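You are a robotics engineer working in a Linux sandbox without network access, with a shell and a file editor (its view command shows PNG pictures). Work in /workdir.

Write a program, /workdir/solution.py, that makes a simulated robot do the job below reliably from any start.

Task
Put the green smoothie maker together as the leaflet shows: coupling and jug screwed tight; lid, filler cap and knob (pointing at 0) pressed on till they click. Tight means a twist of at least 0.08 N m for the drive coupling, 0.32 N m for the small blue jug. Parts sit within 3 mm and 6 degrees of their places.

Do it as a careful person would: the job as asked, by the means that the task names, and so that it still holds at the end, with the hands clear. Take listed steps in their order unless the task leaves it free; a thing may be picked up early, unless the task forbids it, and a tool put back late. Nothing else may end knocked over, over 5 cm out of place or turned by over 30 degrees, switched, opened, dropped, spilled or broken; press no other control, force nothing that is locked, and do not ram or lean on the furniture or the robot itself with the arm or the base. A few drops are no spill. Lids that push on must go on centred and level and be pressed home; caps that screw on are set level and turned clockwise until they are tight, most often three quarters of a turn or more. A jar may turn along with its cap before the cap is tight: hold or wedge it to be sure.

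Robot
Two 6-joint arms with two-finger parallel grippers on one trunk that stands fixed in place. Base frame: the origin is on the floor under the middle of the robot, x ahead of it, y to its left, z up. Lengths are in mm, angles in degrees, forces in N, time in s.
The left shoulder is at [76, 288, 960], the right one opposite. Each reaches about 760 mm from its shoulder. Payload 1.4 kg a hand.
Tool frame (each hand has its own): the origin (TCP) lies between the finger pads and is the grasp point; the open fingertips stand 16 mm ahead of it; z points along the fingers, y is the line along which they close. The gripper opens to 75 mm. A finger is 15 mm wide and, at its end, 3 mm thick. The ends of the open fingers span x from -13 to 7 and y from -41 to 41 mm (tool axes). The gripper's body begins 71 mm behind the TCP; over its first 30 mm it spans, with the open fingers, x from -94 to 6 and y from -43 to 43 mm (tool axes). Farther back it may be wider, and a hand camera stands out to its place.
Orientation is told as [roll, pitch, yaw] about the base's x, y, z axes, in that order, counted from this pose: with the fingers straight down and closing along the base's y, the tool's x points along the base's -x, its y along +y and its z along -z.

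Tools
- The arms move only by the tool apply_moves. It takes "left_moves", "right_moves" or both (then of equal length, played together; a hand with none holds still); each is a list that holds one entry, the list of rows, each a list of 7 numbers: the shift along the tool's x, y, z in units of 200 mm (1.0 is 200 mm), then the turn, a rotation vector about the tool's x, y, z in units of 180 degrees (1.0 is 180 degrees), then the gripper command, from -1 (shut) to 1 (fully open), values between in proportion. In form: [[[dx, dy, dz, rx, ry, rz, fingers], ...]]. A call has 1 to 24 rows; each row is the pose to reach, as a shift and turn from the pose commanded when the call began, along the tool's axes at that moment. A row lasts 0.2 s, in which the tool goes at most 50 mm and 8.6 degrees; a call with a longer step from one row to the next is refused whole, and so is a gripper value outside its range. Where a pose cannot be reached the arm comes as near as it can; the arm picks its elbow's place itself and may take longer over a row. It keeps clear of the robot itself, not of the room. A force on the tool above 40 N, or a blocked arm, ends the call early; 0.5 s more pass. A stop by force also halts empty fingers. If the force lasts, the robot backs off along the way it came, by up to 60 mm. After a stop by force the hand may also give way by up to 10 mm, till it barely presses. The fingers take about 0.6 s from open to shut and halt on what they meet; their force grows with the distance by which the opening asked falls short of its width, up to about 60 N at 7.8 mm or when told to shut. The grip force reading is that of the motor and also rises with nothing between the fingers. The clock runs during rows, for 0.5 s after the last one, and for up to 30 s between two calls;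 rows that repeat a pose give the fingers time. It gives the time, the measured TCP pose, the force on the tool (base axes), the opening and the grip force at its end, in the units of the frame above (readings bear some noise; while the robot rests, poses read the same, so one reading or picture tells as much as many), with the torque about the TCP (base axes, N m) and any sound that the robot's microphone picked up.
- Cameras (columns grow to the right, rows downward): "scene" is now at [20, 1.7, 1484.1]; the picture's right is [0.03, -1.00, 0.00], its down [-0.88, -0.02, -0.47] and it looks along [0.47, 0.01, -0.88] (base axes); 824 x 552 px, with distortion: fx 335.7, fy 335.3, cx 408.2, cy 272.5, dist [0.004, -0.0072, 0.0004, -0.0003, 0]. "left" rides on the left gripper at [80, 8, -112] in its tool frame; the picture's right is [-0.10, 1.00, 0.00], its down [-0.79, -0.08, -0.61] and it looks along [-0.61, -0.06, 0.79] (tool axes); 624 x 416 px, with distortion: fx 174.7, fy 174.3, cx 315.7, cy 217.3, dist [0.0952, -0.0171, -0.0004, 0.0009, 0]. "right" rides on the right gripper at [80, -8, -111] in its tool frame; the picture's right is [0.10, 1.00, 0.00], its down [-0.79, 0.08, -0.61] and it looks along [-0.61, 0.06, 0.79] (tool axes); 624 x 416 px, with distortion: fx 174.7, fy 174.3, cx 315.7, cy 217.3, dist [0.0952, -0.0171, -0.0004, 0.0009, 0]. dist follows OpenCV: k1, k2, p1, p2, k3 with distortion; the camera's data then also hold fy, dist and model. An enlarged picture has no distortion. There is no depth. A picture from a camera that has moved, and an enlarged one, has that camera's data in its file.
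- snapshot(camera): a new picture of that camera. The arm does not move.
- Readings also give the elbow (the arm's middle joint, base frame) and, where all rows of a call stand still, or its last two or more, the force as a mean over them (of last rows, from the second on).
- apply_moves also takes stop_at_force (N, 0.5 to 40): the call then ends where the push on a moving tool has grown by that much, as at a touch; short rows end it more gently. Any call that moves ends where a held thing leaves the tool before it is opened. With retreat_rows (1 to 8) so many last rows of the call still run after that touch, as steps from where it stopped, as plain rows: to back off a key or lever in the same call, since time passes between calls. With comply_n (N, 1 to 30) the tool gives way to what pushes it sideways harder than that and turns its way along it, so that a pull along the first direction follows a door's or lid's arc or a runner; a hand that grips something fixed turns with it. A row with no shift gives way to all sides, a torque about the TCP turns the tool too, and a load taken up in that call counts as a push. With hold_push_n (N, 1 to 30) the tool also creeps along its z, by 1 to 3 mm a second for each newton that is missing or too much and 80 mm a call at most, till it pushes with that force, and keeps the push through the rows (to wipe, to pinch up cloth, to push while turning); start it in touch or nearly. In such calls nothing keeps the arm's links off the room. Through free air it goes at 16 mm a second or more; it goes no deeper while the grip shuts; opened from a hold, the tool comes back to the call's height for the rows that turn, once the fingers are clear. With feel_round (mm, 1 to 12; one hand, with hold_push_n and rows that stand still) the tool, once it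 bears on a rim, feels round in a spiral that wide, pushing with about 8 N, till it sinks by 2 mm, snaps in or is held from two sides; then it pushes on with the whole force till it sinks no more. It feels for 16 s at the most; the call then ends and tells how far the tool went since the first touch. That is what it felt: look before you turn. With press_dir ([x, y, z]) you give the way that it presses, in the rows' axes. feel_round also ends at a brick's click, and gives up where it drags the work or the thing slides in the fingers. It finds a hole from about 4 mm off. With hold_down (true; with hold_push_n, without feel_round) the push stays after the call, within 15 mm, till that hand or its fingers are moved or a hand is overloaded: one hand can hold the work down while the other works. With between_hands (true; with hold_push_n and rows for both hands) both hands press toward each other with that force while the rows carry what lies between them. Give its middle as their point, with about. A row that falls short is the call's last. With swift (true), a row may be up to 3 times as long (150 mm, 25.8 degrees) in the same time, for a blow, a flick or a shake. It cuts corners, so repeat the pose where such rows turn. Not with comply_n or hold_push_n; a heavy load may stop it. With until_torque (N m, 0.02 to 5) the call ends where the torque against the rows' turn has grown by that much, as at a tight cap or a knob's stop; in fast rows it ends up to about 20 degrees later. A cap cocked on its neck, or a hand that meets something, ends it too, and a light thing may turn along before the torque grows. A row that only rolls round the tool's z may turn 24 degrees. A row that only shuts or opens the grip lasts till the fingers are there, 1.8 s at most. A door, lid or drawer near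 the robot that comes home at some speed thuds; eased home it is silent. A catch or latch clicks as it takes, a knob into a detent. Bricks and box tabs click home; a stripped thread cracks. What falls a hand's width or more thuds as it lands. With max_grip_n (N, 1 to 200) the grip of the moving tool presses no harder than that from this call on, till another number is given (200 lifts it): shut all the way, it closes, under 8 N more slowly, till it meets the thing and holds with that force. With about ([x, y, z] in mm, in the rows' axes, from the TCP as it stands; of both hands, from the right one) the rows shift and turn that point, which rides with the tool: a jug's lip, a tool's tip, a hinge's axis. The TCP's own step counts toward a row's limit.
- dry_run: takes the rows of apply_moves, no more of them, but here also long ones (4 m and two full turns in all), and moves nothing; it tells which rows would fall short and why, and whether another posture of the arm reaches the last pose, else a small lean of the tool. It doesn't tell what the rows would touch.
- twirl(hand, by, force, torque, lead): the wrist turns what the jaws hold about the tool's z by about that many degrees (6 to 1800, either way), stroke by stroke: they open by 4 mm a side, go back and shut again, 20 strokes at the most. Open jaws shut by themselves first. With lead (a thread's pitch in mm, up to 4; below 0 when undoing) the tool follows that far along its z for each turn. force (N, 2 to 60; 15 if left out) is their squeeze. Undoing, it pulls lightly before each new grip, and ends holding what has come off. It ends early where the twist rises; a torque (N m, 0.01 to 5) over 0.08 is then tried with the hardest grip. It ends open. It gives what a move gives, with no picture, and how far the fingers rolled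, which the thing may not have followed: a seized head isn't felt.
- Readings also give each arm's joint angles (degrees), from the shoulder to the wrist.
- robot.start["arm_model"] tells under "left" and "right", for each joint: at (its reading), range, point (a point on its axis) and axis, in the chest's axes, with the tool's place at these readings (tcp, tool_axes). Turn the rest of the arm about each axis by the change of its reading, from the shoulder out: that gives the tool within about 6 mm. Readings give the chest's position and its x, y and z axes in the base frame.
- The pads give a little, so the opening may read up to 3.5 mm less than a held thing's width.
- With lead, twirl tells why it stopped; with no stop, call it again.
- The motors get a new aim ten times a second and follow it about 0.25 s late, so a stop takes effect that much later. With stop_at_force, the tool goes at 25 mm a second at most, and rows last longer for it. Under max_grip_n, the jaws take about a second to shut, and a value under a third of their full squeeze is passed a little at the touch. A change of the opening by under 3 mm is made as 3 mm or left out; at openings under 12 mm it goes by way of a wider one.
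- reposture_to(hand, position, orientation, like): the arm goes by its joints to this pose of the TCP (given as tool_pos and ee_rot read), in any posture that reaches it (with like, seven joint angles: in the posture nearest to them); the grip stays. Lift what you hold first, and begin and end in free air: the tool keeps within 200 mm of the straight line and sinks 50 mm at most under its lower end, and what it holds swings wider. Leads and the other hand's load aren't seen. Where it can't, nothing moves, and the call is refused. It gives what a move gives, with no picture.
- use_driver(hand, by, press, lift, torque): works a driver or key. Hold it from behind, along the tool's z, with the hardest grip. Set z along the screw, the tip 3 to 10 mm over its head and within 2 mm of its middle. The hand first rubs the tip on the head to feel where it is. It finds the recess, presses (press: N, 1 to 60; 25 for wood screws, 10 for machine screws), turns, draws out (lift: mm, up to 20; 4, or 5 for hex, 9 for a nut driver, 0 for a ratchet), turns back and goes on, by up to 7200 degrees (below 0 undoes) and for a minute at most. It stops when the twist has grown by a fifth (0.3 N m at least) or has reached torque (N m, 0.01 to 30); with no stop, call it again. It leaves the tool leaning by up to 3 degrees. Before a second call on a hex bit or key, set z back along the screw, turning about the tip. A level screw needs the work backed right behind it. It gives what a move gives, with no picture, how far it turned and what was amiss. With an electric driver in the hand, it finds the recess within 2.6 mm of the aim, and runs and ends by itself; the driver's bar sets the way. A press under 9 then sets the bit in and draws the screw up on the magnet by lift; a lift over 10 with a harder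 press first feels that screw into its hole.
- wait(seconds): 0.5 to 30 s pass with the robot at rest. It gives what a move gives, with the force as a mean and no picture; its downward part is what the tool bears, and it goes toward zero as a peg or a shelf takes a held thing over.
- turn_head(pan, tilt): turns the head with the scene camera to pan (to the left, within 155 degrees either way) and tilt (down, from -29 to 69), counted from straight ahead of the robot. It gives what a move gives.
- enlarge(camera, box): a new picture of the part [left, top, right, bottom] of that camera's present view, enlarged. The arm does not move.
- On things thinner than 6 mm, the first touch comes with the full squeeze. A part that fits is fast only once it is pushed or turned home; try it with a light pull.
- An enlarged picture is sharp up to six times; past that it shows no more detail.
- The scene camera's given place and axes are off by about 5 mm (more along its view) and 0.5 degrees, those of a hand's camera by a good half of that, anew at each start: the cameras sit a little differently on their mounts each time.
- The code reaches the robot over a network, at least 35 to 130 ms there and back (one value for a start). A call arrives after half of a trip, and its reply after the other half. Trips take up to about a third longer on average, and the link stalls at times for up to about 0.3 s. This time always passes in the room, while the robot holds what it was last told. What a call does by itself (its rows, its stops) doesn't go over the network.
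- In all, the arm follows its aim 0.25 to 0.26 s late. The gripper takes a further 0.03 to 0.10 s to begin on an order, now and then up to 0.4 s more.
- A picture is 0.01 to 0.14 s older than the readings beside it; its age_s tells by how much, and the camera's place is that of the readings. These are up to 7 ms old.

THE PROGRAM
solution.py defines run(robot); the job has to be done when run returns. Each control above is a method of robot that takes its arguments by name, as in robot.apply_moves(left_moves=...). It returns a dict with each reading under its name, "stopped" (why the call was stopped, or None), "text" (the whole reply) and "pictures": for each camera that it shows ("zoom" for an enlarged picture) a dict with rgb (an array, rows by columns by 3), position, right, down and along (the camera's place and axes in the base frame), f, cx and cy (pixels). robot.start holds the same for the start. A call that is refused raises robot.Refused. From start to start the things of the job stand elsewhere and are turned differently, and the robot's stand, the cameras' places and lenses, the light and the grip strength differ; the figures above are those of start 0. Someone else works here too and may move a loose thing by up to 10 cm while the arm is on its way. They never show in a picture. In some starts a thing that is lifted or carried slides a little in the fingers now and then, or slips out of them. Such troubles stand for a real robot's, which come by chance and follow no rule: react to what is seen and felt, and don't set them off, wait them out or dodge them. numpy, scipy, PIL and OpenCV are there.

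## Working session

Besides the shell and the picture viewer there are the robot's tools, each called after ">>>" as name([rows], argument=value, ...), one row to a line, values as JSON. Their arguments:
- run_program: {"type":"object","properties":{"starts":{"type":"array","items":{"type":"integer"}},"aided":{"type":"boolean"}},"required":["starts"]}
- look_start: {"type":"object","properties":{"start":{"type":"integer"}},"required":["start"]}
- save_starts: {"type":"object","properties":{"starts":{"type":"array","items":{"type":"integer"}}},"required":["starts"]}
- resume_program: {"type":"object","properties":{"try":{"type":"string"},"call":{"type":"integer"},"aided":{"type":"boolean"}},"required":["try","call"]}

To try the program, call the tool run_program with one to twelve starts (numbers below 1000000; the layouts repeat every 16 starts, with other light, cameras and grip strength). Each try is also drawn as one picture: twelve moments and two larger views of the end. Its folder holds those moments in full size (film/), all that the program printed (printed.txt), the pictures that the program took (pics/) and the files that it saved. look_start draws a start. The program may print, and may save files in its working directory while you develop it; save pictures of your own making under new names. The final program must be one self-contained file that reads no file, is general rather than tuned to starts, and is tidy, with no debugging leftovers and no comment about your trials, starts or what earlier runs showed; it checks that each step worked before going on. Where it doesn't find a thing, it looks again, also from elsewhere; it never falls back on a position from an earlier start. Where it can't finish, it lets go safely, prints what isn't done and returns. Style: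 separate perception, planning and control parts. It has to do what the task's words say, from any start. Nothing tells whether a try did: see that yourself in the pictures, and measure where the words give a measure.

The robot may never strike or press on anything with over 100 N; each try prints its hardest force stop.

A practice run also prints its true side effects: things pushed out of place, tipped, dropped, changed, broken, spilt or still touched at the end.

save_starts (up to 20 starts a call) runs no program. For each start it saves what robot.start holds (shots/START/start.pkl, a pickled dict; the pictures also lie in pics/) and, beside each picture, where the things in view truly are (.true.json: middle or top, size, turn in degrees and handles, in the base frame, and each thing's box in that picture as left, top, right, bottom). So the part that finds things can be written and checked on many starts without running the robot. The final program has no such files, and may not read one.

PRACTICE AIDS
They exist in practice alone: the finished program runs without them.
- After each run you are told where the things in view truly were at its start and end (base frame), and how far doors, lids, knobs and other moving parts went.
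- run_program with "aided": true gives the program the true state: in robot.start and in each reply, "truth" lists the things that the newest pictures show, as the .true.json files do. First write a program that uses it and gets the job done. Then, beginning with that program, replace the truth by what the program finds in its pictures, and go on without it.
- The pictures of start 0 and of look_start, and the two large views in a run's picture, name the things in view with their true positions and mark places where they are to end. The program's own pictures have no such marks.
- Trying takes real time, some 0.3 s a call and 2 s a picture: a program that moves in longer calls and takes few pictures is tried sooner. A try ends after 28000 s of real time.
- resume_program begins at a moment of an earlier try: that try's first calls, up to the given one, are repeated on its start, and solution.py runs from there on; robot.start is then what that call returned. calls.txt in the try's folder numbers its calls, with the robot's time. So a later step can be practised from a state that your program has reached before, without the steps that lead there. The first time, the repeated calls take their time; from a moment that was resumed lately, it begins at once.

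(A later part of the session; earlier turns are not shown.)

```bash
cd /workdir; cat src/h_control.py src/j_job.py
```

```text
# =============================================================================
# Control
# =============================================================================


def tool_reading(reply, name):
    roll, pitch, yaw = reply[name + "_ee_rot"]
    return Pose(reply[name + "_tool_pos"], rot_z(yaw) @ rot([0, pitch, 0]) @ rot([roll, 0, 0]) @ TOOL_DOWN)


def between(start, end, step, turn):
    """Poses along the straight way from start (left out) to end."""
    distance, angle = start.gap(end)
    count = max(1, int(np.ceil(max(distance / step, angle / turn) - 1e-6)))
    return [start.toward(end, k / count) for k in range(1, count + 1)]


def pushing(pose, point, force, twist=0.0):
    """The load about the TCP that pushes down through a point and twists clockwise."""
    return np.concatenate([-force * UP, np.cross(point - pose.p, -force * UP) / 1000 - twist * UP])


def zoom_box(picture, local, radii):
    """The 3:2 box of a camera's plain picture that shows spheres given in the camera's frame."""
    height, width = picture["rgb"].shape[:2]
    depth = np.maximum(local[:, 2:], 20.0)
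    flat = np.clip(local[:, :2] / depth, -1.8, 1.8)
    square = np.sum(flat ** 2, axis=1, keepdims=True)
    k1, k2 = picture["dist"][:2]
    pixels = flat * (1 + k1 * square + k2 * square ** 2) * picture["f"] + [picture["cx"], picture["cy"]]
    spans = np.reshape(radii, (-1, 1)) * picture["f"] * np.sqrt(1 + square) / depth
    low, high = np.maximum((pixels - spans).min(axis=0), 0), np.minimum((pixels + spans).max(axis=0), [width, height])
    half = np.clip(np.max((high - low) / [3, 2]), height / 12, height / 2 - 1) * np.array([1.5, 1])
    middle = np.clip((low + high) / 2, half, [width, height] - half)
    return [int(v) for v in (*(middle - half), *(middle + half))]


class Head:
    """Looks at the table with the scene camera."""

    def __init__(self, robot):
        self.robot, self.lens = robot, None

    def glance(self):
        self.robot.turn_head(pan=0, tilt=57)
        self.lens = self.robot.snapshot(camera="scene")["pictures"]["scene"]
        return self.look(WORKTOP[::10, ::10].reshape(-1, 3), 25)

    def look(self, points, radii):
        box = zoom_box(self.lens, camera_pose(self.lens).inv @ np.atleast_2d(points), radii)
        return View(self.robot.enlarge(camera="scene", box=box)["pictures"]["zoom"])


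class Arm:
    """Moves one hand to true poses, through soft joints that have friction, and looks with its camera."""

    STIFFNESS = np.array([80.0, 80.0, 80.0, 10.0, 10.0, 10.0])
    SAG = np.array([0.0, 0.0, -0.25, 0.2, 0.0, 0.0])
    FRICTION = np.array([0.38, 0.72, 0.55, 0.3, 0.3, 0.3])
    SWING_PLAY = 0.16

    def __init__(self, robot, name):
        self.robot, self.name = robot, name
        self.side = 1 if name == "left" else -1
        self.linkage = Linkage(self.side)
        self.clicks, self.emptied, self.adrift = 0, False, False
        self.ways, self.load, self.burden = None, np.zeros(6), (np.zeros(3), 0.0)
        self.command = tool_reading(robot.start, name)
        self.joints = self.linkage.inverse(self.command)
        self.read(robot.start)
        self.opening = self.width
        self.lens = robot.start["pictures"][name]
        self.mount = Pose((80, 8 * self.side, -111.5), self.reading.R.T @ camera_pose(self.lens).R)
        self.skew = (self.reading @ self.mount).p - camera_pose(self.lens).p
        self.calibration = Calibration(self.side, self.mount)

    def read(self, reply):
        self.reply = reply
        self.follow(tool_reading(reply, self.name))
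        self.width = reply[self.name + "_grip_width"]
        self.force, self.torque = np.array(reply[self.name + "_wrist_force"]), np.array(reply[self.name + "_torque"])
        self.emptied |= "left the tool" in (reply.get("stopped") or "")
        self.clicks += any(word in line for line in reply["text"].lower().splitlines() if "heard" in line
                           for word in ("snap", "click"))

    def follow(self, reading):
        """Notes the joints for a reading of the tool. The swing has play: it stays put until its motor has crossed the gap."""
        joints = self.linkage.inverse(reading)
        motor = joints[SWING]
        lead = self.linkage.inverse(self.command)[SWING] - motor
        swing = self.joints[SWING] if abs(lead) < 0.2 else motor - lead
        joints[SWING] = np.clip(swing, motor - self.SWING_PLAY, motor + self.SWING_PLAY)
        self.reading, self.joints = reading, joints

    @property
    def pose(self):
        return self.calibration.tool(self.joints)

    def glance(self):
        return View(self.robot.snapshot(camera=self.name)["pictures"][self.name], self.calibration.camera(self.joints))

    def look(self, points, radii):
        """An enlarged picture of what lies within the radii of the points, taken at rest."""
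        for _ in range(3):
            local = self.calibration.camera(self.joints).inv @ np.atleast_2d(points)
            picture = self.robot.enlarge(camera=self.name, box=zoom_box(self.lens, local, radii))["pictures"]["zoom"]
            before = self.reading
            self.follow(camera_pose(picture).shifted(self.skew) @ self.mount.inv)
            if before.gap(self.reading)[0] < 1.2:
                break
            self.send([self.command])
        view = View(picture, self.calibration.camera(self.joints))
        view.joints = self.joints
        return view

    def send(self, commands, **options):
        """Runs commanded poses as rows. Where the arm falls short of one, it goes on from where it has got to."""
        rows = []
        for command in commands:
            rows += between(rows[-1] if rows else self.command, command, 49.0, 8.4)
        steps = [self.command.inv @ row for row in rows[:24]]
        grip = float(np.clip(self.opening / 37.5 - 1, -1, 1))
        moves = [[[*map(float, step.p / 200), *map(float, rot_vector(step.R) / 180), grip] for step in steps]]
        reply = self.robot.apply_moves(**{self.name + "_moves": moves}, **options)
        self.command = rows[len(steps) - 1]
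        self.read(reply)
        if reply.get("stopped") or "out of reach" in reply["text"] or self.adrift:
            self.anchor()
        if reply.get("stopped"):
            raise (Trouble if self.emptied else Blocked)(reply["stopped"].split(";")[0])
        if rows[24:]:
            self.send(rows[24:], **options)

    def anchor(self):
        """Makes the pose that was last read the commanded one, which is not known exactly after a stop or a shortfall."""
        self.command, self.load, self.ways, self.adrift = tool_reading(self.reply, self.name), np.zeros(6), None, True
        position, orientation, angles = (self.reply[self.name + key] for key in ("_tool_pos", "_ee_rot", "_joint angles"))
        with suppress(self.robot.Refused):
            self.read(self.robot.reposture_to(hand=self.name, position=position, orientation=orientation, like=angles))
            self.adrift = False

    def rest(self):
        self.send([self.command] * 3)

    def strain(self, joints, load):
        """How far the joints' aims must lead for the hand to exert a force (N) and a torque about the TCP (N m)."""
        jacobian = self.linkage.jacobian(joints, self.linkage.forward(joints).p)
        return np.degrees(jacobian.T @ (load * [1e-3, 1e-3, 1e-3, 1, 1, 1]) / self.STIFFNESS)

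    def bear_weight(self, point=(0, 0, 0), weight=0.0):
        self.burden = (point, weight)

    def carrying(self, pose):
        """The load that bears the burden: a weight at a point in the hand."""
        return pushing(pose, pose @ self.burden[0], -self.burden[1])

    def aims(self, poses, load):
        """Commands that lead each joint by its friction and its share of the load, to pass through the poses."""
        joints, offsets, band = self.joints, self.calibration.offsets, self.FRICTION
        lead = self.linkage.inverse(self.command) - joints - self.SAG - self.strain(joints, self.load)
        lead = np.clip(lead, -band, band)
        commands = []
        for count, pose in enumerate(poses, 1):
            target = self.calibration.linkage.inverse(pose, JOINT_LOW[ELBOW] - 3 + offsets[ELBOW]) - offsets
            way, travel = np.sign(target - joints), np.abs(target - joints)
            lead += np.minimum(travel / (0.2 * band), 1) ** 2 * way * np.maximum(band - way * lead, 0)
            share = self.load + (load - self.load) * min(1, count / min(len(poses), 6))
            commands.append(self.linkage.forward(target + lead + self.SAG + self.strain(target, share)))
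            joints = target
        return commands

    def move(self, *poses, step=35.0, turn=6.5, load=None):
        """Moves along straight ways through the poses, exerting a load."""
        load = (np.zeros(6) if load is None else np.array(load, float)) + self.carrying(poses[-1])
        path = [self.pose]
        for pose in poses:
            path += between(path[-1], pose, step, turn)
        path += path[-1:] * (int(np.linalg.norm(load - self.load) / 4) + 2 - len(path))
        commands = self.aims(path[1:], load)
        self.load, self.ways = load, None
        self.send(commands)

    def relax(self):
        """Takes the joints' aims back to where they bear the burden and nothing else."""
        self.load, self.ways = self.carrying(self.pose), None
        self.send([self.linkage.forward(self.joints + self.SAG + self.strain(self.joints, self.load))])

    def rates(self, point):
        """How a point in the hand shifts (x, y, z) and turns about the upright for a degree of each joint."""
        jacobian = self.calibration.linkage.jacobian(self.joints + self.calibration.offsets, point)
        return np.vstack([np.radians(jacobian[:3]), jacobian[5]])

    def change_for(self, point, step):
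        """The turns of shoulder and wrist that shift a point in the hand by a small step (x, y, z and maybe a turn)."""
        change, moving = np.zeros(6), [SHOULDER, PITCH, YAW, ROLL][:len(step)]
        change[moving] = np.linalg.solve(self.rates(point)[:len(step), moving], step)
        return change

    def nudge(self, change, rows=1):
        """Turns some joints by small angles while the others stay put in their friction."""
        if self.ways is None:
            aim = self.joints + self.SAG + self.strain(self.joints, self.load)
        else:
            aim = self.linkage.inverse(self.command) - self.ways * self.FRICTION
        self.ways = np.sign(change) * (np.abs(change) > 0.02)
        self.send([self.linkage.forward(aim + self.ways * self.FRICTION + change * row / rows) for row in range(1, rows + 1)])

    def settle(self, place):
        """Nudges the TCP to a place nearby, as long as small turns of the joints will do."""
        for _ in range(5):
            step = place - self.pose.p
            change = 0.85 * self.change_for(self.pose.p, step)
            if not 1.2 < np.linalg.norm(step) < 12 or np.abs(change).max() > 4:
                break
            self.nudge(change)
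        self.relax()

    def dip(self, point, depth):
        """Lowers a point in the hand by the shoulder alone, by that depth or until it rests on something."""
        local, rate, asked = self.pose.inv @ point, -self.rates(point)[2, SHOULDER], 0.0
        while True:
            gone = point[2] - (self.pose @ local)[2]
            if gone > depth - 0.7 or asked - gone > 0.8 * rate:
                break
            step = np.clip(depth - gone, 2.0, 6.0 if asked - gone < 0.3 * rate else 2.0)
            self.nudge(np.eye(6)[SHOULDER] * step / rate, int(step / 2))
            asked += step
        self.ways = None

    def set_opening(self, opening, **options):
        self.opening, self.emptied = opening, False
        self.send([self.command], **options)


# =============================================================================
# The job
# =============================================================================


class Job:
    """The leaflet's steps in their order; each is checked, and tried again after a fresh look if it fails."""

    ATTEMPTS = 8

    def __init__(self, robot):
        self.scene, self.head = Scene(), Head(robot)
        self.hands = [Hand(robot, name, self.scene) for name in ("left", "right")]
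        self.mishaps = (Trouble, robot.Refused)
        self.up_to_date = False
        self.threaded = set()

    def run(self):
        steps = {"knob": self.fit_knob, "coupling": self.screw_on, "foot": self.set_in, "ring": self.fit_ring,
                 "jug": self.screw_on, "lid": self.press_on, "cap": self.press_on}
        to_do = list(steps)
        for name, step in steps.items():
            if self.attempt(step, name):
                to_do.remove(name)
                log('DONE', name)  # dev
            elif name not in self.scene.fastened:
                break
        self.free_hands()
        print("Not done: " + ", ".join(to_do) if to_do else "The smoothie maker is put together.")

    def attempt(self, step, name):
        """Carries out a step, clearing up and looking round after each mishap; tells whether it worked."""
        for count in range(1, self.ATTEMPTS + 1):
            try:
                if not self.up_to_date:
                    self.look_round()
                if name not in self.scene.things or count % 3 == 0 and self.scene.on_worktop(name):
                    self.search(name)
                step(name)
                return True
            except self.mishaps as trouble:
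                print(f"{name}: {trouble}")
                log('TROUBLE', name, trouble)  # dev
                self.free_hands()
                self.up_to_date = False
        return False

    def free_hands(self):
        for hand in self.hands:
            for action in (hand.put_back, hand.put_back, hand.release, hand.release, hand.park, hand.park, hand.arm.anchor):
                try:
                    action()
                except self.mishaps as trouble:
                    print(f"{hand.arm.name} hand: {trouble}")
                    log('TROUBLE free', trouble)  # dev

    def use(self, hand):
        """Makes a hand the one at work and parks the other."""
        self.hands.sort(key=lambda other: other is not hand)
        self.hands[1].park()
        return hand

    def hand_for(self, name):
        """The hand at work, unless the other one is clearly nearer to a thing."""
        distances = [np.linalg.norm(hand.arm.linkage.root - self.scene.things[name].p) for hand in self.hands]
        return self.use(self.hands[int(distances[1] < distances[0] - 50 and self.hands[0].part is None)])

    def look_round(self):
        """Finds the things, brings the base within easy reach and has both hands learn where they truly are."""
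        for hand in self.hands:
            hand.park()
        seen = survey(self.head, self.scene)
        if "base" not in self.scene.things:
            self.search("base")
        place = handier_place(self.scene) if "base" in seen and "jug" not in self.scene.mounted else None
        if place:
            hand = self.hand_for("base")
            if not hand.calibrated:
                hand.calibrate()
            hand.pull(place)
            hand.calibrate(Hand.VANTAGES[2:4])
        for hand in self.hands[::-1]:
            if not hand.calibrated:
                self.use(hand).calibrate()
        self.up_to_date = True

    def search(self, name):
        """Looks for a thing with the hands' cameras: on the side where it was last, on the other, and on its seat."""
        last = self.scene.stands.get(name)
        hands = sorted(self.hands, key=lambda hand: -hand.arm.side * (1 if last is None else last[1]))
        if any(self.use(hand).search(name) for hand in hands) or name in self.scene.things:
            return
        if last is None:
            raise Trouble(f"the {name} can't be found")
        self.scene.mount(name)
        self.check(self.hand_for(name), name, highest=8)

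    # ---- the steps ----

    def bring(self, name):
        """Takes a part to its seat, unless it is there already, and gives the hand that is to go on with it.

        A part that can't go straight there is first set down on the way.
        """
        for _ in range(3):
            if name == "jug":
                self.stand_up(name)
            hand = self.hand_for(name)
            if name in self.scene.mounted:
                return hand
            turn = hand.take(GRIPS[name], partial(hand.planner.transfer, name, self.scene))
            if turn is not None:
                hand.set_in(turn)
                return hand
            self.look_round()
            hand = self.hand_for(name)
            hand.relocate(GRIPS[name], partial(hand.planner.stopover, name, self.scene))
        raise Trouble(f"the {name} can't be brought to its seat")

    def stand_up(self, name):
        """If the jug has toppled, stands it up by its rim; where no hand can get at that, it is first turned by its neck."""
        for _ in range(4):
            if not self.scene.things[name].toppled:
                return
            ways = [(hand, GRIPS[name], partial(hand.planner.stopover, name, self.scene)) for hand in self.hands]
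            ways += [(hand, NECK, partial(hand.planner.turnabout, name, self.scene)) for hand in self.hands]
            hand, grip, plan = next((way for way in ways if way[2]()), ways[0])
            self.use(hand).relocate(grip, plan)
            self.look_round()
        raise Trouble(f"the {name} can't be stood up")

    def check(self, hand, name, highest=2.5):
        """Lets go of a part and makes sure that it is on its seat; if it is not, it counts as loose again."""
        was_held, host_seen, last = hand.part is not None, False, None
        if was_held:
            hand.let_go()
        for seen, found in hand.examine(name, was_held):
            if found and np.linalg.norm(found.p[:2]) < 4 and -4 < found.p[2] < highest and found.tilt < 4:
                self.scene.things[name] = self.scene.seat(name) @ found
                return found
            host_seen, last = host_seen or seen, found or last
        if host_seen and name not in self.scene.fastened | self.threaded:
            self.scene.unmount(name, last)
        raise Trouble(f"the {name} does not sit right")

    def set_in(self, name):
        self.check(self.bring(name), name)

    def fit_ring(self, name):
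        ring = self.scene.things[name]
        if name not in self.scene.mounted and ring.gap(self.scene.seat(name))[0] < 25:
            if ring.tilt > 4:
                self.hand_for(name).tuck_in(name)
            self.scene.mount(name)
        self.set_in(name)

    def fit_knob(self, name):
        hand = self.bring(name)
        for _ in range(6):
            fast = name in self.scene.fastened
            if fast or hand.part is None:
                askew = self.check(hand, name, highest=2.5 if fast else 8).yaw
                if fast and abs(askew) < 4.5:
                    return
                hand.take_hold(name, -askew)
            hand.check_hold()
            askew = hand.gauge(SEATS[name].pose, keyed=True)[3]
            if abs(askew) < 1.5 and not fast:
                self.press_home(hand, name)
            elif abs(askew + hand.twist(-askew)) > 1:
                hand.let_go()
        if hand.part is None and name not in self.scene.fastened:
            self.scene.mounted.remove(name)
        raise Trouble("the knob does not point at 0")

    def press_home(self, hand, name):
        """Presses a part until it clicks; one that three firm presses leave at its full depth has clicked unheard."""
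        for _ in range(3):
            hand.take_hold(name, 0)
            hand.press()
            if name in self.scene.fastened:
                return
            height = self.check(hand, name, highest=8).p[2]
        if height > 1.5:
            raise Trouble(f"the {name} does not click")
        self.scene.fastened.add(name)

    def press_on(self, name):
        hand = self.bring(name)
        if name not in self.scene.fastened:
            self.press_home(hand, name)
        self.check(hand, name)

    def screw_on(self, name):
        """Turns a part until it stops. It is tight if it stops again at once in a new grip, since fingers may also jam."""
        hand, stop = self.bring(name), np.inf
        if name not in self.threaded:
            self.check(hand, name, highest=8)
        for _ in range(20):
            if name in self.scene.fastened:
                return self.check(hand, name, highest=4)
            if hand.part:
                hand.let_go()
            hand.take_hold(name, -120)
            self.threaded.add(name)
            before, stop = stop, hand.screw()
            if np.isfinite(before) and stop < 23:
                self.scene.fastened.add(name)
        raise Trouble(f"the {name} does not get tight")


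def run(robot):
    Job(robot).run()
```

```bash
cd /workdir; cat src/i_hand.py
```

```text
# =============================================================================
# Control: what a hand does with the things
# =============================================================================

# A thread is near its end where it resists with the first torque (N m), and at its stop where it resists with the second.
# Both lie well above what is asked, as the joints' friction is in them.
THREADS = {"coupling": (0.22, 0.36), "jug": (0.45, 0.8)}


class Hand:
    """Takes, carries, sets in, turns and presses parts with one arm, checking by its camera."""

    VANTAGES = ((0, 35, 70, 95), (0, 15, 120, 110), (40, 30, 40, 75), (-40, 30, 40, 75), (0, 55, 0, 80))
    LOOKOUTS = ((285, 190, 935, -10), (360, 340, 960, 5), (420, 90, 1000, 10), (520, 300, 980, 25))

    def __init__(self, robot, name, scene):
        self.arm, self.scene = Arm(robot, name), scene
        self.planner = Planner(self.arm.calibration)
        self.mount_known = self.calibrated = False
        self.part = self.home = self.grip = self.grasp = None

    @property
    def part_pose(self):
        return self.arm.pose @ self.scene.held[self.part]

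    @property
    def spheres(self):
        spheres = hand_spheres(max(self.arm.opening, self.arm.width), self.arm.side)
        return np.vstack([spheres, part_spheres(self.part, self.scene.held[self.part])]) if self.part else spheres

    def travel(self, pose):
        self.arm.move(*self.planner.route(self.arm.pose, pose, self.spheres, self.scene.around()), pose)

    def park(self):
        pose = Pose([230, 430 * self.arm.side, 1000], tool_axes(0, 0))
        if self.arm.pose.gap(pose)[0] > 30:
            self.travel(pose)

    # ---- looking ----

    def inspect(self, name, *spheres, **options):
        return self.scene.inspect(self.arm, name, *spheres, **options)

    def locate(self, name, **options):
        """Finds a thing anew; the coupling on its shaft is found by the collar round it."""
        if name != "coupling" or name not in self.scene.mounted:
            return self.inspect(name, **options)
        self.inspect(*COLLAR, **options)
        return self.scene.things[name]

    def calibrate(self, vantages=VANTAGES):
        """Looks at the fingers and, from several sides, at the base to learn where the hand truly is."""
        calibration = self.arm.calibration
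        calibration.add_landmark(self.scene.things["base"])
        self.arm.opening, hits, misses = 75, 0, 0
        for vantage in vantages:
            pose = self.planner.vantage(self.scene.things["base"] @ (COLLAR_TOP * UP), *vantage, self.scene.around())
            if pose is None:
                continue
            self.travel(pose)
            if not self.mount_known:
                self.mount_known = calibration.fit_mount(self.arm.look(self.arm.pose.p, 48), self.arm.width)
            rough = len(calibration.sightings) < 2
            view, fit = self.scene.sight(self.arm, "base", reach=40 if rough else 16 if hits else 25, tilt=5 if rough else 3)
            if fit.quality > 0.75:
                calibration.note(view, fit)
                self.scene.update("base", calibration.landmark())
            hits, misses = hits + (fit.quality > 0.75), misses + (fit.quality <= 0.75)
            if misses > 1:
                break
        self.calibrated = len(calibration.sightings) > 2
        if misses > 1 or not (hits and self.calibrated):
            raise Trouble("the base is not where it was")

    def search(self, name):
        """Looks for a thing on the worktop from several places; tells whether it was found."""
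        known = {other: pose for other, pose in self.scene.around(name).items() if other in SHAPES}
        self.arm.opening = 75
        for x, y, z, lean in self.LOOKOUTS:
            lookout = Pose([x, y * self.arm.side, z], tool_axes(0, lean))
            if self.planner.margin(lookout) > 3 and room(self.spheres, [lookout], self.scene.around())[0] > 20:
                self.travel(lookout)
                pose = find(self.arm, self.arm.glance(), name, self.scene.shape(name, whole=True), known)
                if pose:
                    self.scene.discover(name, pose, lanes(self.arm, name, pose))
                    return True
        return False

    def examine(self, name, where_it_is):
        """Looks at a part on its seat, first from where the hand is if so asked, then from two sides.

        For each look it gives whether the host was seen and the part's pose as seen from the seat, or None.
        """
        shape, watch = SHAPES[name], SEATS[name].watch
        for swing in (None, 0, 35)[not where_it_is:]:
            if swing is not None:
                pose = self.planner.vantage(self.scene.seat(name) @ (shape.height * UP), swing, 25, 30 + 1.5 * shape.radius,
                                            45 + 0.1 * shape.height, self.scene.around())
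                if pose is None:
                    continue
                self.arm.opening = 75
                self.travel(pose)
            _, host = self.scene.sight(self.arm, *watch, reach=10 if swing is None else 22)
            if host.quality >= 0.7:
                self.scene.update(watch[0], host.pose)
            _, fit = self.scene.sight(self.arm, name, reach=6 if swing is None else 10, tilt=4)
            found = self.scene.seat(name).inv @ fit.pose if fit.sure else None
            log('examine', name, fp(found), self.arm.robot.tinfo(name), self.arm.robot.tinfo('base'))  # dev
            yield host.quality >= 0.7, found

    # ---- taking and letting go ----

    def approach(self, grip, grasp):
        """Brings the open hand over a thing and looks; tells whether it lies as it was thought to."""
        name, expected = grip.name, self.scene.things[grip.name]
        self.arm.opening = grip.opening
        pose = grip.pose(expected, *grasp).shifted(grip.way_off(expected, 14))
        self.travel(pose if name in self.scene.mounted and name != "base" else pose @ Pose((0, 0, -18)))
        try:
            found = self.locate(name, reach=25, tilt=4.0 if expected.toppled else max(2.0, expected.tilt))
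        except Trouble:
            self.scene.lose(name)
            raise
        return expected.gap(found)[0] < 12 and (name not in MARKED or abs(wrap(expected.yaw - found.yaw)) < 6)

    def seize(self, grip, plan):
        """Grips a thing. plan gives a grasp and an aim, or None; the aim is handed on, or None if there was no plan."""
        for _ in range(3):
            choice = plan()
            if choice is None:
                return None
            if self.approach(grip, choice[0]):
                break
        self.planner.failures.setdefault(grip, []).append(choice[0])
        self.close_on(grip, choice[0])
        self.planner.failures[grip].pop()
        return choice[1]

    def close_on(self, grip, grasp):
        """Lowers the open fingers round a thing that they are over and shuts them."""
        name, part = grip.name, self.scene.things[grip.name]
        hover, tilt = grip.pose(part, *grasp).shifted(grip.way_off(part, 6)), 4.0 if part.tilt > 3 else 1.5
        if hover.gap(self.arm.pose)[0] > 10:
            self.arm.move(hover)
            self.locate(name, tilt=tilt)
        pose = grip.pose(self.scene.things[name], *grasp)
        if self.planner.margin(pose) < -1:
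            raise Trouble(f"the {name} is out of reach")
        self.arm.move(pose.raised(3), step=7)
        self.arm.settle(pose.p)
        high = self.arm.pose.p[2] - pose.p[2]
        if name == "ring" and high > 2:
            # The inner finger stands on one of the rails that the ring lies on.
            log('rail', self.arm.pose.p - pose.p)  # dev
            pose = pose.shifted(3.5 * grasp[2] * heading(grasp[0] + 90))
            self.arm.settle(pose.raised(high + 0.5).p)
            self.arm.settle(pose.p)
        log('reach', name, self.arm.pose.p - pose.p)  # dev
        if self.arm.pose.gap(pose)[0] > 6:
            raise Trouble(f"the fingers do not get down to the {name}")
        self.arm.set_opening(0, max_grip_n=grip.force)
        if self.arm.width < 20 and not grip.wall:
            self.scene.lose(name)
            raise Trouble(f"the fingers have missed the {name}")
        self.home = self.locate(name, tilt=2 * tilt)
        self.part, self.grip, self.grasp = name, grip, grasp
        self.scene.held[name] = self.arm.pose.inv @ self.home

    def take(self, grip, plan):
        """Lifts a loose part as planned, see seize."""
        aim = self.seize(grip, plan)
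        if aim is not None:
            self.arm.bear_weight(self.scene.held[self.part] @ (top_of(self.part) / 2 * UP), grip.weight)
            self.arm.move(self.arm.pose.raised(25), step=10)
            self.check_hold()
        return aim

    def relocate(self, grip, plan):
        """Takes a loose part and sets it down elsewhere on the worktop, as planned."""
        place = self.take(grip, plan)
        if place is None:
            raise Trouble(f"the {grip.name} and its seat are not both within reach")
        self.put_down(place)

    def check_hold(self):
        """Finds where the part sits in the fingers; it may have slid in them or out of them."""
        for reach, tilt in ((8, 3), (16, 10)):
            _, fit = self.scene.sight(self.arm, self.part, reach=reach, tilt=tilt)
            if fit.sure:
                self.scene.held[self.part] = self.arm.pose.inv @ fit.pose
                return
        raise Trouble(f"the {self.part} has slipped")

    def lower(self):
        """Lets the held part down until it rests."""
        self.arm.dip(self.part_pose.p, 18)
        self.arm.bear_weight()

    def put_down(self, place):
        pose = place @ self.scene.held[self.part].inv
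        self.travel(pose.raised(20))
        self.arm.move(pose.raised(3), step=6)
        self.lower()
        self.scene.things[self.part] = place
        if place is not self.home:
            self.scene.lanes[self.part] = []
        self.let_go()

    def let_go(self, sweep=None):
        """Opens the fingers and draws them up off the part, after sweeping over it by that way if one is given."""
        name, part = self.part, self.part_pose
        self.scene.things[name] = part if part.toppled else upright(self.scene.things[name].p, part.yaw)
        self.forget_part()
        self.arm.relax()
        self.arm.set_opening(self.grip.opening)
        if sweep is not None:
            self.arm.move(self.arm.pose.shifted(sweep), step=3)
        self.arm.move(self.arm.pose.shifted(self.grip.way_off(part, 12)), step=10)

    def forget_part(self):
        del self.scene.held[self.part]
        self.part = None
        self.arm.bear_weight()

    def put_back(self):
        """Sets a loose part down where it came from; one that has caught on its seat stays there."""
        if self.part is None or self.part in self.scene.mounted:
            return
        if self.arm.emptied:
            self.scene.dropped(self.part, self.part_pose)
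            return self.forget_part()
        start = self.arm.pose
        self.arm.move(start.raised(16), step=5)
        if self.arm.pose.p[2] - start.p[2] < 7 and self.planner.margin(start.raised(16)) > 0:
            self.arm.move(start, step=5)
            self.scene.things[self.part] = self.part_pose
            self.scene.mounted.append(self.part)
        else:
            self.put_down(self.home)

    def release(self):
        """Opens the hand, whatever state it is in, and lifts it clear."""
        if self.part:
            return self.let_go()
        if self.arm.opening == 0:
            self.arm.set_opening(max(24, self.arm.width + 14))
        if room(self.spheres, [self.arm.pose], self.scene.around())[0] < 3:
            self.arm.move(self.arm.pose.raised(25), step=10)

    def pull(self, place):
        """Slides the base over the table to that pose by its collar, or by the foot that stands in the collar."""
        name = "foot" if "foot" in self.scene.mounted else "base"
        change = place @ self.scene.things["base"].inv
        if self.seize(GRIPS[name], lambda: self.planner.drag(name, self.scene, change)) is not None:
            base = self.scene.things["base"]
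            self.arm.move(change @ self.arm.pose, load=[*9 * unit(place.p - base.p), 0, 0, 0], step=10, turn=3)
            self.scene.update("base", upright(base.p + (self.part_pose.p - self.home.p) * [1, 1, 0],
                                              base.yaw + wrap(self.part_pose.yaw - self.home.yaw)))
            self.let_go()

    # ---- setting in ----

    def gauge(self, seat, keyed=False):
        """How far the held part is from its seat (x, y, z, yaw), by a picture of the host."""
        spec = SEATS[self.part]
        self.inspect(*spec.watch, reach=6)
        seat, part = self.scene.things[spec.host] @ seat, self.part_pose
        report(self, seat, 'gauge')  # dev
        return np.append(part.p - seat.p, wrap(part.yaw - seat.yaw) * keyed)

    def set_in(self, turn):
        """Carries the held part over its seat and steers it in."""
        name, spec = self.part, SEATS[self.part]
        seat = spec.pose @ upright((0, 0, 0), turn)
        far = unit(self.scene.held[name].inv.p * [-1, -1, 0])
        if spec.tip:
            seat = seat @ Pose().turned(spec.tip * np.cross(UP, far), SHAPES[name].radius * far).shifted(-1.5 * far)

        def over(rise):
            return (self.scene.things[spec.host] @ seat).raised(spec.entry + rise) @ self.scene.held[name].inv

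        clear = max(22.0, TABLE + COLLAR_TOP + 16 - self.scene.seat(name).p[2] - spec.entry)
        for rise in (clear, 22, 22):
            self.travel(over(rise))
            self.inspect(*spec.watch, reach=20)
            self.check_hold()
            if self.planner.margin(over(8)) < -1:
                raise Trouble(f"the seat of the {name} is out of reach")
            if self.arm.pose.gap(over(22))[0] < 12:
                break
        self.arm.move(over(8), step=8)
        self.steer(seat)
        if spec.tip:
            inward = self.part_pose.R @ far * [1, 1, 0]
            self.arm.nudge(self.arm.change_for(self.part_pose.p, 3 * inward), 2)
            self.arm.dip(self.part_pose.p, self.gauge(seat)[2] - 4.5)
        else:
            self.lower()
        self.scene.mount(name, turn)
        self.grasp = (bearing(self.arm.pose.R[:, 1]) - 90, *self.grasp[1:])
        if spec.tip:
            self.let_go(sweep=10 * inward)

    def steer(self, seat):
        """Lines the part up over its seat and lowers it until it has entered, aiming a little differently after each miss."""
        spec = SEATS[self.part]
        for count in range(14):
            if self.gauge(seat)[2] < spec.entry - 1.5:
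                return
            aside = 0.55 * spec.play * np.sqrt(count) * heading(180 + 137.5 * count) * [1.3, 0.8, 0]
            aside = rot_z(bearing(self.arm.pose.R[:, 1]) - 90) @ aside
            mouth = (self.scene.things[spec.host] @ seat @ upright((0, 0, 0), 1.2 * np.sin(2 * count))).shifted(spec.entry * UP + aside)
            self.line_up(mouth, spec)
            self.arm.dip(self.part_pose.p, self.part_pose.p[2] - mouth.p[2] + 3.5)
            self.check_hold()
        raise Trouble(f"the {self.part} does not go in")

    def line_up(self, mouth, spec):
        """Hovers with the held part and sets the wrist so that the shoulder alone will take it to the mouth of its seat."""
        for _ in range(12):
            part = self.part_pose
            askew = wrap(mouth.yaw - part.yaw) * bool(spec.period)
            step = [*(mouth.p - part.p), askew][:3 + (abs(askew) > 0.7)]
            change, rates = self.arm.change_for(part.p, step), self.arm.rates(part.p)
            high = -change[SHOULDER] * rates[2, SHOULDER]
            wrong = np.linalg.norm(change * rates[:2], axis=0) > spec.play / 2
            wrong[ROLL], wrong[SHOULDER] = len(step) > 3, high > 7
            log('line', np.round(change * np.linalg.norm(rates[:2], axis=0), 2)[3:], 'high %.1f' % high, wrong[1:] * 1)  # dev
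            if not wrong.any() or step[2] > 1.5:
                break
            wrong[SHOULDER] |= high < 1.5
            change[SHOULDER] = (3.5 - high) / rates[2, SHOULDER]
            self.arm.nudge(0.8 * change * wrong)

    def tuck_in(self, name):
        """Pushes a ring that hangs on the rim of its seat against the other side, from within, so that it drops in."""
        low = unit(self.scene.things[name].R[:, 2] * [1, 1, 0])
        offset = (self.scene.things[name].p - self.scene.seat(name).p) * [1, 1, 0]
        grasp, fingers = self.planner.tuck(name, self.scene, bearing(low)), Grip(name, 0, 0)
        self.arm.opening = GRIPS[name].opening
        self.travel(fingers.pose(self.scene.seat(name), *grasp).raised(40))
        self.inspect(*SEATS[name].watch, reach=20)
        self.arm.set_opening(0, max_grip_n=GRIPS[name].force)
        middle = fingers.pose(self.scene.seat(name), *grasp)
        within = middle.shifted(offset + 6 * low).raised(5)
        self.arm.move(within, step=8)
        self.arm.settle(within.p)
        self.arm.dip(self.arm.pose.p, 12)
        floor = middle.raised(self.arm.pose.p[2] - middle.p[2])
        log('tuck', grasp, low, offset, self.arm.pose.p - middle.p, self.arm.robot.tinfo(name))  # dev
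        self.arm.move(floor.shifted(23 * low), step=3, load=[*(2 * low - 1.5 * UP), 0, 0, 0])
        log('tuck end', self.arm.pose.p - middle.p, self.arm.robot.tinfo(name))  # dev
        self.arm.move(floor.shifted(10 * low).raised(3), floor.raised(35), step=7)

    # ---- fastening ----

    def take_hold(self, name, angle):
        """Grips a part on its seat, unless it is in the hand, so that it can be turned toward that angle."""
        if self.part is None:
            self.seize(GRIPS[name], lambda: (self.planner.stroke(name, self.scene, angle), angle))

    def leaning(self, pose, force):
        """The load that leans on the held part, through its axis as far as the grip allows."""
        axis = (pose @ self.scene.held[self.part]).p
        return pushing(pose, axis + (pose.p - axis) * (0.5 if self.grip.wall else 0.0), force)

    def press(self):
        """Presses the held part harder and harder until it clicks."""
        heard, rest = self.arm.clicks, self.arm.pose
        with suppress(Blocked):
            for force in range(8, 50, 4):
                self.arm.move(self.arm.pose.raised(-1), load=self.leaning(self.arm.pose, force))
                log('press', force, fp(self.part_pose), self.arm.robot.tinfo(self.part), self.arm.robot.tinfo('base'))  # dev
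                if self.arm.clicks > heard or self.arm.force[2] > 34:
                    break
        if self.arm.clicks > heard:
            self.scene.fastened.add(self.part)
        self.arm.move(rest)

    def twist(self, angle):
        """Turns the held part on its seat as far toward that angle as the arm can; tells how far that is."""
        free = abs(self.planner.free_way(self.part, self.scene, self.grasp, angle)) + 3
        angle = np.clip(angle, -free, free)
        self.turn_about(self.arm.pose, self.part_pose.p, 0, angle, 1.0)
        self.grasp = (self.grasp[0] + angle, *self.grasp[1:])
        return angle

    def turn_about(self, start, axis, begin, end, push):
        poses = [start.turned(a * UP, axis) for a in np.linspace(begin, end, int(abs(end - begin) / 3) + 2)[1:]]
        self.arm.move(*poses, load=self.leaning(poses[-1], push))

    def resistance(self, axis):
        """The torque (N m) against a clockwise turn about an upright axis."""
        return self.arm.torque[2] + np.cross(self.arm.pose.p - axis, self.arm.force)[2] / 1000

    def screw(self):
        """Turns the held part clockwise for one stroke; gives the angle at which it stopped, or infinity if it ran free.

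        Where the fingers or the base give way first, a firm resistance over four steps counts as a stop too.
        """
        start, axis, (firm, hard) = self.arm.pose, self.part_pose.p, THREADS[self.part]
        stroke = -self.planner.free_way(self.part, self.scene, self.grasp, -120)
        turned, torque, resisted = 0.0, firm, 0
        while turned < stroke:
            step = min(stroke - turned, 3.0 if torque > 0.7 * firm else 8.0)
            self.turn_about(start, axis, -turned, -turned - step, 2.0)
            turned, torque = turned + step, self.resistance(axis)
            if torque > hard:
                self.arm.rest()
                torque = self.resistance(axis)
            resisted = resisted + 1 if torque > firm else max(0, resisted - 1)
            log('turn %.0f' % turned, 'hand %.1f' % rot_vector(self.arm.pose.R @ start.R.T)[2], 'T %.2f' % torque, resisted, self.part_pose.p - axis, self.arm.robot.tinfo(self.part)[-30:], 'base %.0f' % self.arm.robot.true('base').yaw if self.arm.robot.true('base') else '')  # dev
            if torque > hard or resisted == 4:
                return turned
        return np.inf
```

```bash
cd /workdir; cat src/e_survey.py src/b_parts.py
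```

```text
# =============================================================================
# Perception: finding the things on the table
# =============================================================================

# How a thing stands out from what is round it (brightness, red against green, yellow against blue), where on it
# that shows, at which radii round that point, and at which radius its surroundings lie. The knob is known by its pointer.
LOOKS = {
    "base": ((0.0, -0.22, 0.0), (0, 0, 30), (20, 45), 105),
    "jug": ((-0.05, -0.12, -0.19), (0, 0, 85), (15, 38), 98),
    "lid": ((-0.9, 0.0, 0.0), (0, 0, 15), (25, 48), 80),
    "cap": ((0.15, 0.11, 0.66), (0, 0, 20), (6, 15), 40),
    "ring": ((-0.2, 0.45, 0.22), (0, 0, 8), (26,), 46),
    "foot": ((-0.45, -0.05, -0.05), (0, 0, 22), (14, 28), 58),
    "coupling": ((-0.72, 0.0, 0.0), (0, 0, 7), (6, 10), 26),
    "knob": ((-0.12, 0.12, 0.06), (9, 0, 18), (1.2,), 7),
}
WORKTOP = np.stack(np.meshgrid(np.arange(140, 880, 3.0), np.arange(-570, 570, 3.0), TRAY, indexing="ij"), axis=-1)[:, :, 0]
WITHIN_REACH = np.any([np.linalg.norm((WORKTOP - Linkage(side).root)[..., :2], axis=-1) < 790 for side in (-1, 1)], axis=0)


def tones_round(view, points, radii):
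    """The picture's tones on level circles round the points."""
    return np.array([sample(view.tone, view.project(points + offset)) for radius in radii for offset in circle(radius)])


def likeness(view, name, points):
    """How much the colours at the points, against those nearly all round them, are a thing's; about 1 at best."""
    colour, _, radii, outside = LOOKS[name]
    weights = np.array([1.0, 3.0, 2.5], np.float32)
    contrasts = (tones_round(view, points, radii).mean(axis=0) - tones_round(view, points, [outside])) * weights
    colour = colour * weights / np.sum((colour * weights) ** 2)
    along = np.sort(contrasts @ colour, axis=0)[2]
    across = np.linalg.norm(np.cross(np.median(contrasts, axis=0), colour), axis=-1)
    return (np.minimum(along, 1 + 0.1 * np.tanh(along - 1)) - across / np.maximum(along, 1)) * view.shows(view.project(points))


def likely_places(view, name):
    """The places on the worktop that look most like a thing, best first."""
    _, middle, radii, outside = LOOKS[name]
    score = np.maximum(likeness(view, name, WORKTOP + middle[2] * UP), 0).astype(np.float32)
    score = cv2.GaussianBlur(score, (0, 0), (outside - radii[-1]) / 12) * WITHIN_REACH
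    span = 2 * int(SHAPES[name].radius / 3) + 1
    peaks = (score == cv2.dilate(score, np.ones((span, span)))) & (score > 0.1)
    return WORKTOP[peaks][np.argsort(-score[peaks])]


def level_of(name):
    return {"base": TABLE, "ring": TRAY + 7}.get(name, TRAY)


def toppled_jug(place, toward, side):
    """The jug as it lies on its rim and its handle, with its middle at a place and its mouth toward that bearing."""
    axes = rot_z(toward) @ rot([0, 83, 0]) @ rot_z(61 * side)
    return Pose([*(place - 85 * axes[:, 2])[:2], TRAY + 38.5], axes)


def verify(view, name, shape, place):
    """The best fit of a thing that rests near a place; it counts for nothing where the colours are wrong.

    The shape alone tells enough for the base, whose colour is hidden by parts on it, and for the jug on its side.
    """
    guess = upright([*place[:2], level_of(name)])
    guesses = [guess] + leanings(guess, (0, 0, 0), 12) * (name == "ring")
    fit = locate(view, shape, guesses, 20 + 1.2 * shape.radius, slack=(20, 20, 4, 1, 1, 15), sweep=180 * (name in MARKED))
    for side in (-1, 1) if name == "jug" and fit.quality < 0.6 else ():
        guesses = [toppled_jug(place, toward, side) for toward in range(0, 360, 15)]
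        lying = locate(view, shape, guesses, 70, slack=(10, 10, 10, 6, 6, 20), sweep=30, enough=0.75)
        fit = lying if lying.quality > max(fit.quality, 0.62) else fit
    coloured = likeness(view, name, fit.pose @ [LOOKS[name][1]])[0] > 0
    return fit.quality * (coloured or fit.quality > 0.7 and (name == "base" or fit.pose.toppled)), fit.pose


def find(eye, view, name, shape, known, last=None):
    """A thing's pose, or None, from enlargements of its last place and of likely ones that no known thing takes up."""
    def taken(point):
        return any(np.linalg.norm((point - pose.p)[:2]) < SHAPES[other].radius + 8 for other, pose in known.items())

    needed = np.interp(shape.radius, [16, 22, 50], [0.72, 0.6, 0.45])
    best = (needed, None)
    places = [*([last.p] if last else []), *likely_places(view, name)]
    for place in [place for place in places if not taken(place)][:8]:
        close = eye.look(place + shape.height / 2 * UP, {"base": 135, "jug": 105}.get(name, 1.5 * shape.radius + 15) + shape.height / 4)
        quality, pose = verify(close, name, shape, place)
        show(close, [(shape, pose)], 'find%s %.2f' % (name, quality), flip=False)  # dev
        log('find', name, place[:2], fp(pose), 'q %.2f' % quality, 'true', eye.robot.tinfo(name))  # dev
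        if quality > best[0] and not taken(pose.p):
            best = (quality, pose)
        if best[0] > needed + 0.1:
            break
    return best[1]


def rims(view, middle):
    """The bearing and distance of each long straight edge close to a place on the worktop, such as a tray's rim."""
    normals, distances, strength = circle(1, 240)[:, None, None], np.arange(12, 31, 0.5), 0
    for along in (np.arange(18, 80, 1.5), -np.arange(18, 80, 1.5)):
        pixels = view.project(middle + 8 * UP + normals * distances[:, None, None] + np.cross(UP, normals) * along[:, None])
        tones = sample(view.tone[..., 0], pixels)
        in_sight = view.shows(pixels) & (view.on_level(pixels, PLATE_TOP)[..., 0] > PLATE_FRONT + 10)
        low, high = np.percentile((tones[:, 2:] - tones[:, :-2]) * in_sight[:, 1:-1], [30, 70], axis=2)
        strength = np.maximum(strength, np.maximum(low, -high))
    best = strength.max(axis=1)
    peaks = np.flatnonzero((best == maximum_filter1d(best, 61, mode="wrap")) & (best > 0.1))
    return [(bearing(normals[i, 0, 0]), distances[1 + np.argmax(strength[i] > best[i] / 2)]) for i in peaks]


def rails(view, middle):
    """The bearing along which the picture changes least near a point: that of the rails which the ring lies on."""
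    points = middle + np.vstack([circle(radius, 5 * radius) for radius in range(2, 16)])

    def change(angle):
        ahead, behind = (sample(view.tone, view.project(points + way * heading(angle))) for way in (-1, 1))
        return np.abs(ahead - behind).mean()

    return min(range(0, 180, 3), key=change)


def lanes(eye, name, pose):
    """The directions (bearing, spread) in which the hand has to face for its fingers to get down beside a low part."""
    if name == "ring":
        return [(rails(eye.look(pose.p, 40), pose.p), 15)]
    edges = rims(eye.look(pose.p, 80), pose.p) if name in ("knob", "coupling") else []
    return [(toward, np.interp(distance, [18, 24, 28, 30], [14, 30, 48, 90])) for toward, distance in edges]


def steepness(tone):
    return np.linalg.norm(np.dstack([cv2.Sobel(tone, cv2.CV_32F, *way) / 8 for way in ((1, 0), (0, 1))]), axis=2)


class Worktop:
    """Tells from the head's view where nothing lies. The base and soft shadows count as bare table."""

    def __init__(self, view, base):
        self.view = view
        sharp = steepness(view.tone) - steepness(cv2.GaussianBlur(view.tone, (0, 0), 2.5))
        _, labels, stats, _ = cv2.connectedComponentsWithStats(np.uint8(sharp > 0.016))
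        edges = np.float32((labels > 0) & (stats[labels, cv2.CC_STAT_AREA] > 4))
        self.cluttered = cv2.morphologyEx(cv2.dilate(edges, np.ones((3, 3))), cv2.MORPH_CLOSE, np.ones((5, 5)))
        redness = cv2.GaussianBlur(view.tone[..., 1], (0, 0), 2)
        beside = sample(redness, view.project(base @ circle(85, 36)))
        table = np.median(beside[beside > np.percentile(beside, 75) - 0.09])
        covered = np.maximum(self.cluttered, redness > table + 0.045)
        tower = np.vstack([circle(75, 36), circle(72, 36) + 45 * UP, circle(58, 36) + 125 * UP])
        panel = [corner for edge in box_edges((0, -56, 0), (148, 56, 40)) for corner in edge]
        for solid in (tower, panel):
            cv2.fillConvexPoly(covered, cv2.convexHull(np.round(view.project(base @ solid)).astype(np.int32)), 0)
        self.covered = cv2.morphologyEx(covered, cv2.MORPH_OPEN, np.ones((2 * int(7 * view.scale(base.p)) + 1,) * 2))

    def plain(self, points):
        return sample(self.cluttered, self.view.project(points)) < 0.5

    def bare(self, points):
        return sample(self.covered, self.view.project(points)) < 0.5


def survey(head, scene):
    """Finds the base, with what is mounted on it, and the parts on the worktop; what isn't seen stays as it was."""
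    view, seen = head.glance(), {}
    for name in LOOKS:
        if name not in scene.things or scene.on_worktop(name):
            pose = find(head, view, name, scene.shape(name, whole=True), seen, scene.things.get(name))
            if pose:
                seen[name] = pose
                scene.discover(name, pose, lanes(head, name, pose))
    if "base" in seen:
        view.pose = view.pose.shifted(scene.things["base"].p - seen["base"].p)
    if "base" in scene.things:
        scene.worktop = Worktop(view, scene.things["base"])
    return seen


TABLE, TRAY = 740.0, 744.0
PLATE_FRONT, PLATE_TOP = 176.0, 858.0
COLLAR_FLOOR, COLLAR_TOP, COLLAR_IN, COLLAR_OUT, SLOT = 92.75, 104.0, 36.0, 45.0, 7.75
SHAFT = np.array([94.0, 0.0, 34.5])
FOOT_FLOOR = 19.4
DIGITS = (
    [[(0, 5.1), (-1.7, 4.6), (-2.8, 3.3), (-3.35, 1.2), (-3.35, -1.2), (-2.8, -3.3), (-1.7, -4.6), (0, -5.1), (1.7, -4.6),
      (2.8, -3.3), (3.35, -1.2), (3.35, 1.2), (2.8, 3.3), (1.7, 4.6)],
     [(0, 3.6), (-1.1, 3), (-1.5, 1.2), (-1.5, -1.2), (-1.1, -3), (0, -3.6), (1.1, -3), (1.5, -1.2), (1.5, 1.2), (1.1, 3)]],
    [[(1, 5.05), (-0.8, 5.05), (-3.3, 3.4), (-3.3, 1.9), (-0.85, 3.4), (-0.85, -3.55), (-3.35, -3.55), (-3.35, -5.05),
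      (3.35, -5.05), (3.35, -3.55), (1, -3.55)]],
    [[(2, 4.7), (0, 5.1), (-2.2, 4.4), (-3.3, 2.4), (-1.5, 2.2), (-0.9, 3.3), (0.3, 3.6), (1.3, 3.1), (1.5, 2), (0.8, 0.8),
      (-2.9, -2.9), (-3.45, -3.8), (-3.45, -5.05), (3.45, -5.05), (3.45, -3.55), (-1.3, -3.55), (2.3, -0.1), (3.2, 1.4), (3.2, 3.2)]],
    [[(0, 5.05), (-2.3, 4.3), (-3.3, 2.5), (-1.5, 2.3), (-0.6, 3.5), (1, 3.3), (1.4, 1.8), (0.5, 0.9), (-1, 0.8), (-1, -0.7),
      (1.1, -1), (1.7, -2.2), (1, -3.3), (-0.8, -3.3), (-1.7, -2.1), (-3.5, -2.3), (-2.3, -4.4), (0, -5.05), (2.3, -4.5),
      (3.5, -2.9), (3.3, -1.2), (1.6, 0.1), (3, 1.2), (3.3, 3), (2.2, 4.5)]])


def base_shape():
    """The motor base: x points from the collar to the panel, the slots and the "0" lie along y."""
    lines = []
    for end in (-1, 1):
        for side in (-SLOT, SLOT):
            a, b = (np.array([side, end * np.sqrt(r * r - SLOT * SLOT), COLLAR_TOP]) for r in (COLLAR_IN, COLLAR_OUT))
            down = (COLLAR_FLOOR - COLLAR_TOP) * UP
            lines += [(a, b), (a, a + down), (b, b + down)]
    for number, outlines in enumerate(DIGITS):
        middle = SHAFT + [-0.5, -0.25, 0] + 26.2 * heading(45 * number - 90)
        for outline in outlines:
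            points = [middle + [-v, u, 0] for u, v in outline]
            lines += zip(points, points[1:] + points[:1])
    rods = [rod for rod in rounded_edges((50, -44.15, 2.8), (135, 44.15, SHAFT[2]), 6.2) if rod[3][0] >= 0]
    rods += [(SHAFT, SHAFT + 7.5 * UP, 3), (COLLAR_FLOOR * UP, (COLLAR_FLOOR + 6.3) * UP, 3)]
    profile = [(0, 4), (63, 4), (61, 40), (51, COLLAR_FLOOR - 3), (48, COLLAR_FLOOR), (COLLAR_OUT, COLLAR_FLOOR, 1),
               (COLLAR_OUT, COLLAR_TOP, 1), (COLLAR_IN, COLLAR_TOP, 1), (COLLAR_IN, COLLAR_FLOOR, 1), (0, COLLAR_FLOOR)]
    return Shape(profile, boxes=[[(40, -42.5, 4.5), (133.4, 42.5, 33)]], rods=rods, lines=lines, spacing=1.8,
                 cuts=[[(-SLOT, -50, COLLAR_FLOOR), (SLOT, 50, COLLAR_TOP + 2)]], outline=(COLLAR_FLOOR - 0.1, 999))


LUGS = [[(33, -6.5, 0.4), (45.25, 6.5, 10.1)], [(-45.25, -6.5, 0.4), (-33, 6.5, 10.1)]]
HANDLE = [((57, 0, 131.5), (78, 0, 129.7), 7), ((91.2, 0, 118), (87.2, 0, 74), 7), ((78, 0, 64.8), (52, 0, 55.3), 7)]
JUG_WALL = Shape([(26, 0), (30, 0), (30, 10), (42.4, 29.5), (55, 127), (55, 144), (54.9, 146), (40.4, 29.5), (26, 9)],
                 rods=HANDLE, clear=True, spacing=3, outline=(-1, 145))
JUG_BEAD = Shape([(54 + 1.3 * np.cos(a), 148.5 + 1.3 * np.sin(a)) for a in np.radians(range(-165, 180, 30))], spacing=2.5)
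SHAPES = {
    "base": base_shape(),
    "knob": Shape([(0, 0.2), (15.95, 0.2), *fillet(15.95, 18, 3.25), (0, 18)], lines=stroke([(3, 0, 18.3), (15, 0, 18.3)], 3),
                  spacing=1.2),
    "coupling": Shape([(3.7, 0.3), (14.67, 0.3), (14.67, 9.3, 1), (3.7, 9.3, 1)], spacing=1.2),
    "foot": Shape([(0, 0.4), (34.87, 0.4), (34.87, 31.5, 1), (31.9, 31.5), (30.65, 30.2, 1), (30.65, FOOT_FLOOR, 1), (0, FOOT_FLOOR)],
                  boxes=LUGS, lines=[edge for lug in LUGS for edge in box_edges(*lug)]),
    "ring": Shape([(23, 0.55), (29.5, 0.55), (29.5, 3.45, 1), (23, 3.45, 1)], spacing=1.5),
    "jug": Stack([(JUG_WALL, Pose()), (JUG_BEAD, Pose())]),
    "lid": Shape([(0, 0), (49.5, 0), (49.5, 10.5), (58, 10.5), (58, 15, 1), (26, 15), (26, 30, 1), (20, 30, 1), (18, 28),
                  (18, 10), (0, 10)], spacing=2.5),
    "cap": Shape([(0, 0), (16.5, 0), (16.5, 7.5), (22, 7.5), *fillet(22, 28, 4.5), (0, 28)], spacing=1.5),
}
MARKED = ("base", "knob", "foot", "jug")


class Seat:
    """Where a part ends on its host, how far above that it first meets the host, and with how much play it goes in.

    While it goes in, the camera watches a thing, in the spheres (x, y, z, radius) given after its name, best from within
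    a sector (bearing from the seat, spread). A part with a period fits only at turns that are multiples of it; one with
    a tip goes in leaning by that angle, far side first.
    """

    def __init__(self, host, pose, entry, play, watch, sector=(0, 180), period=0, tip=0):
        self.host, self.pose, self.entry, self.play = host, pose, entry, play
        self.watch, self.sector, self.period, self.tip = watch, sector, period, tip


COLLAR = ("base", (0, 0, 100, 52))
SEATS = {
    "knob": Seat("base", upright(SHAFT, -90), 8.3, 0.7, ("base", (104, 0, 36, 48)), sector=(68, 100), period=360),
    "coupling": Seat("base", upright((COLLAR_FLOOR - 0.5) * UP), 7.8, 0.7, COLLAR),
    "foot": Seat("base", upright((COLLAR_FLOOR - 0.5) * UP, 90), 11.75, 0.9, COLLAR, period=180),
    "ring": Seat("foot", upright(FOOT_FLOOR * UP), 12.2, 1.1, COLLAR, tip=10),
    "jug": Seat("foot", upright((FOOT_FLOOR + 3.6) * UP), 8.6, 1.0, COLLAR),
    "lid": Seat("jug", upright(139.5 * UP), 10.5, 1.6, ("jug",)),
    "cap": Seat("lid", upright(22.5 * UP), 7.5, 1.4, ("lid",)),
}
```

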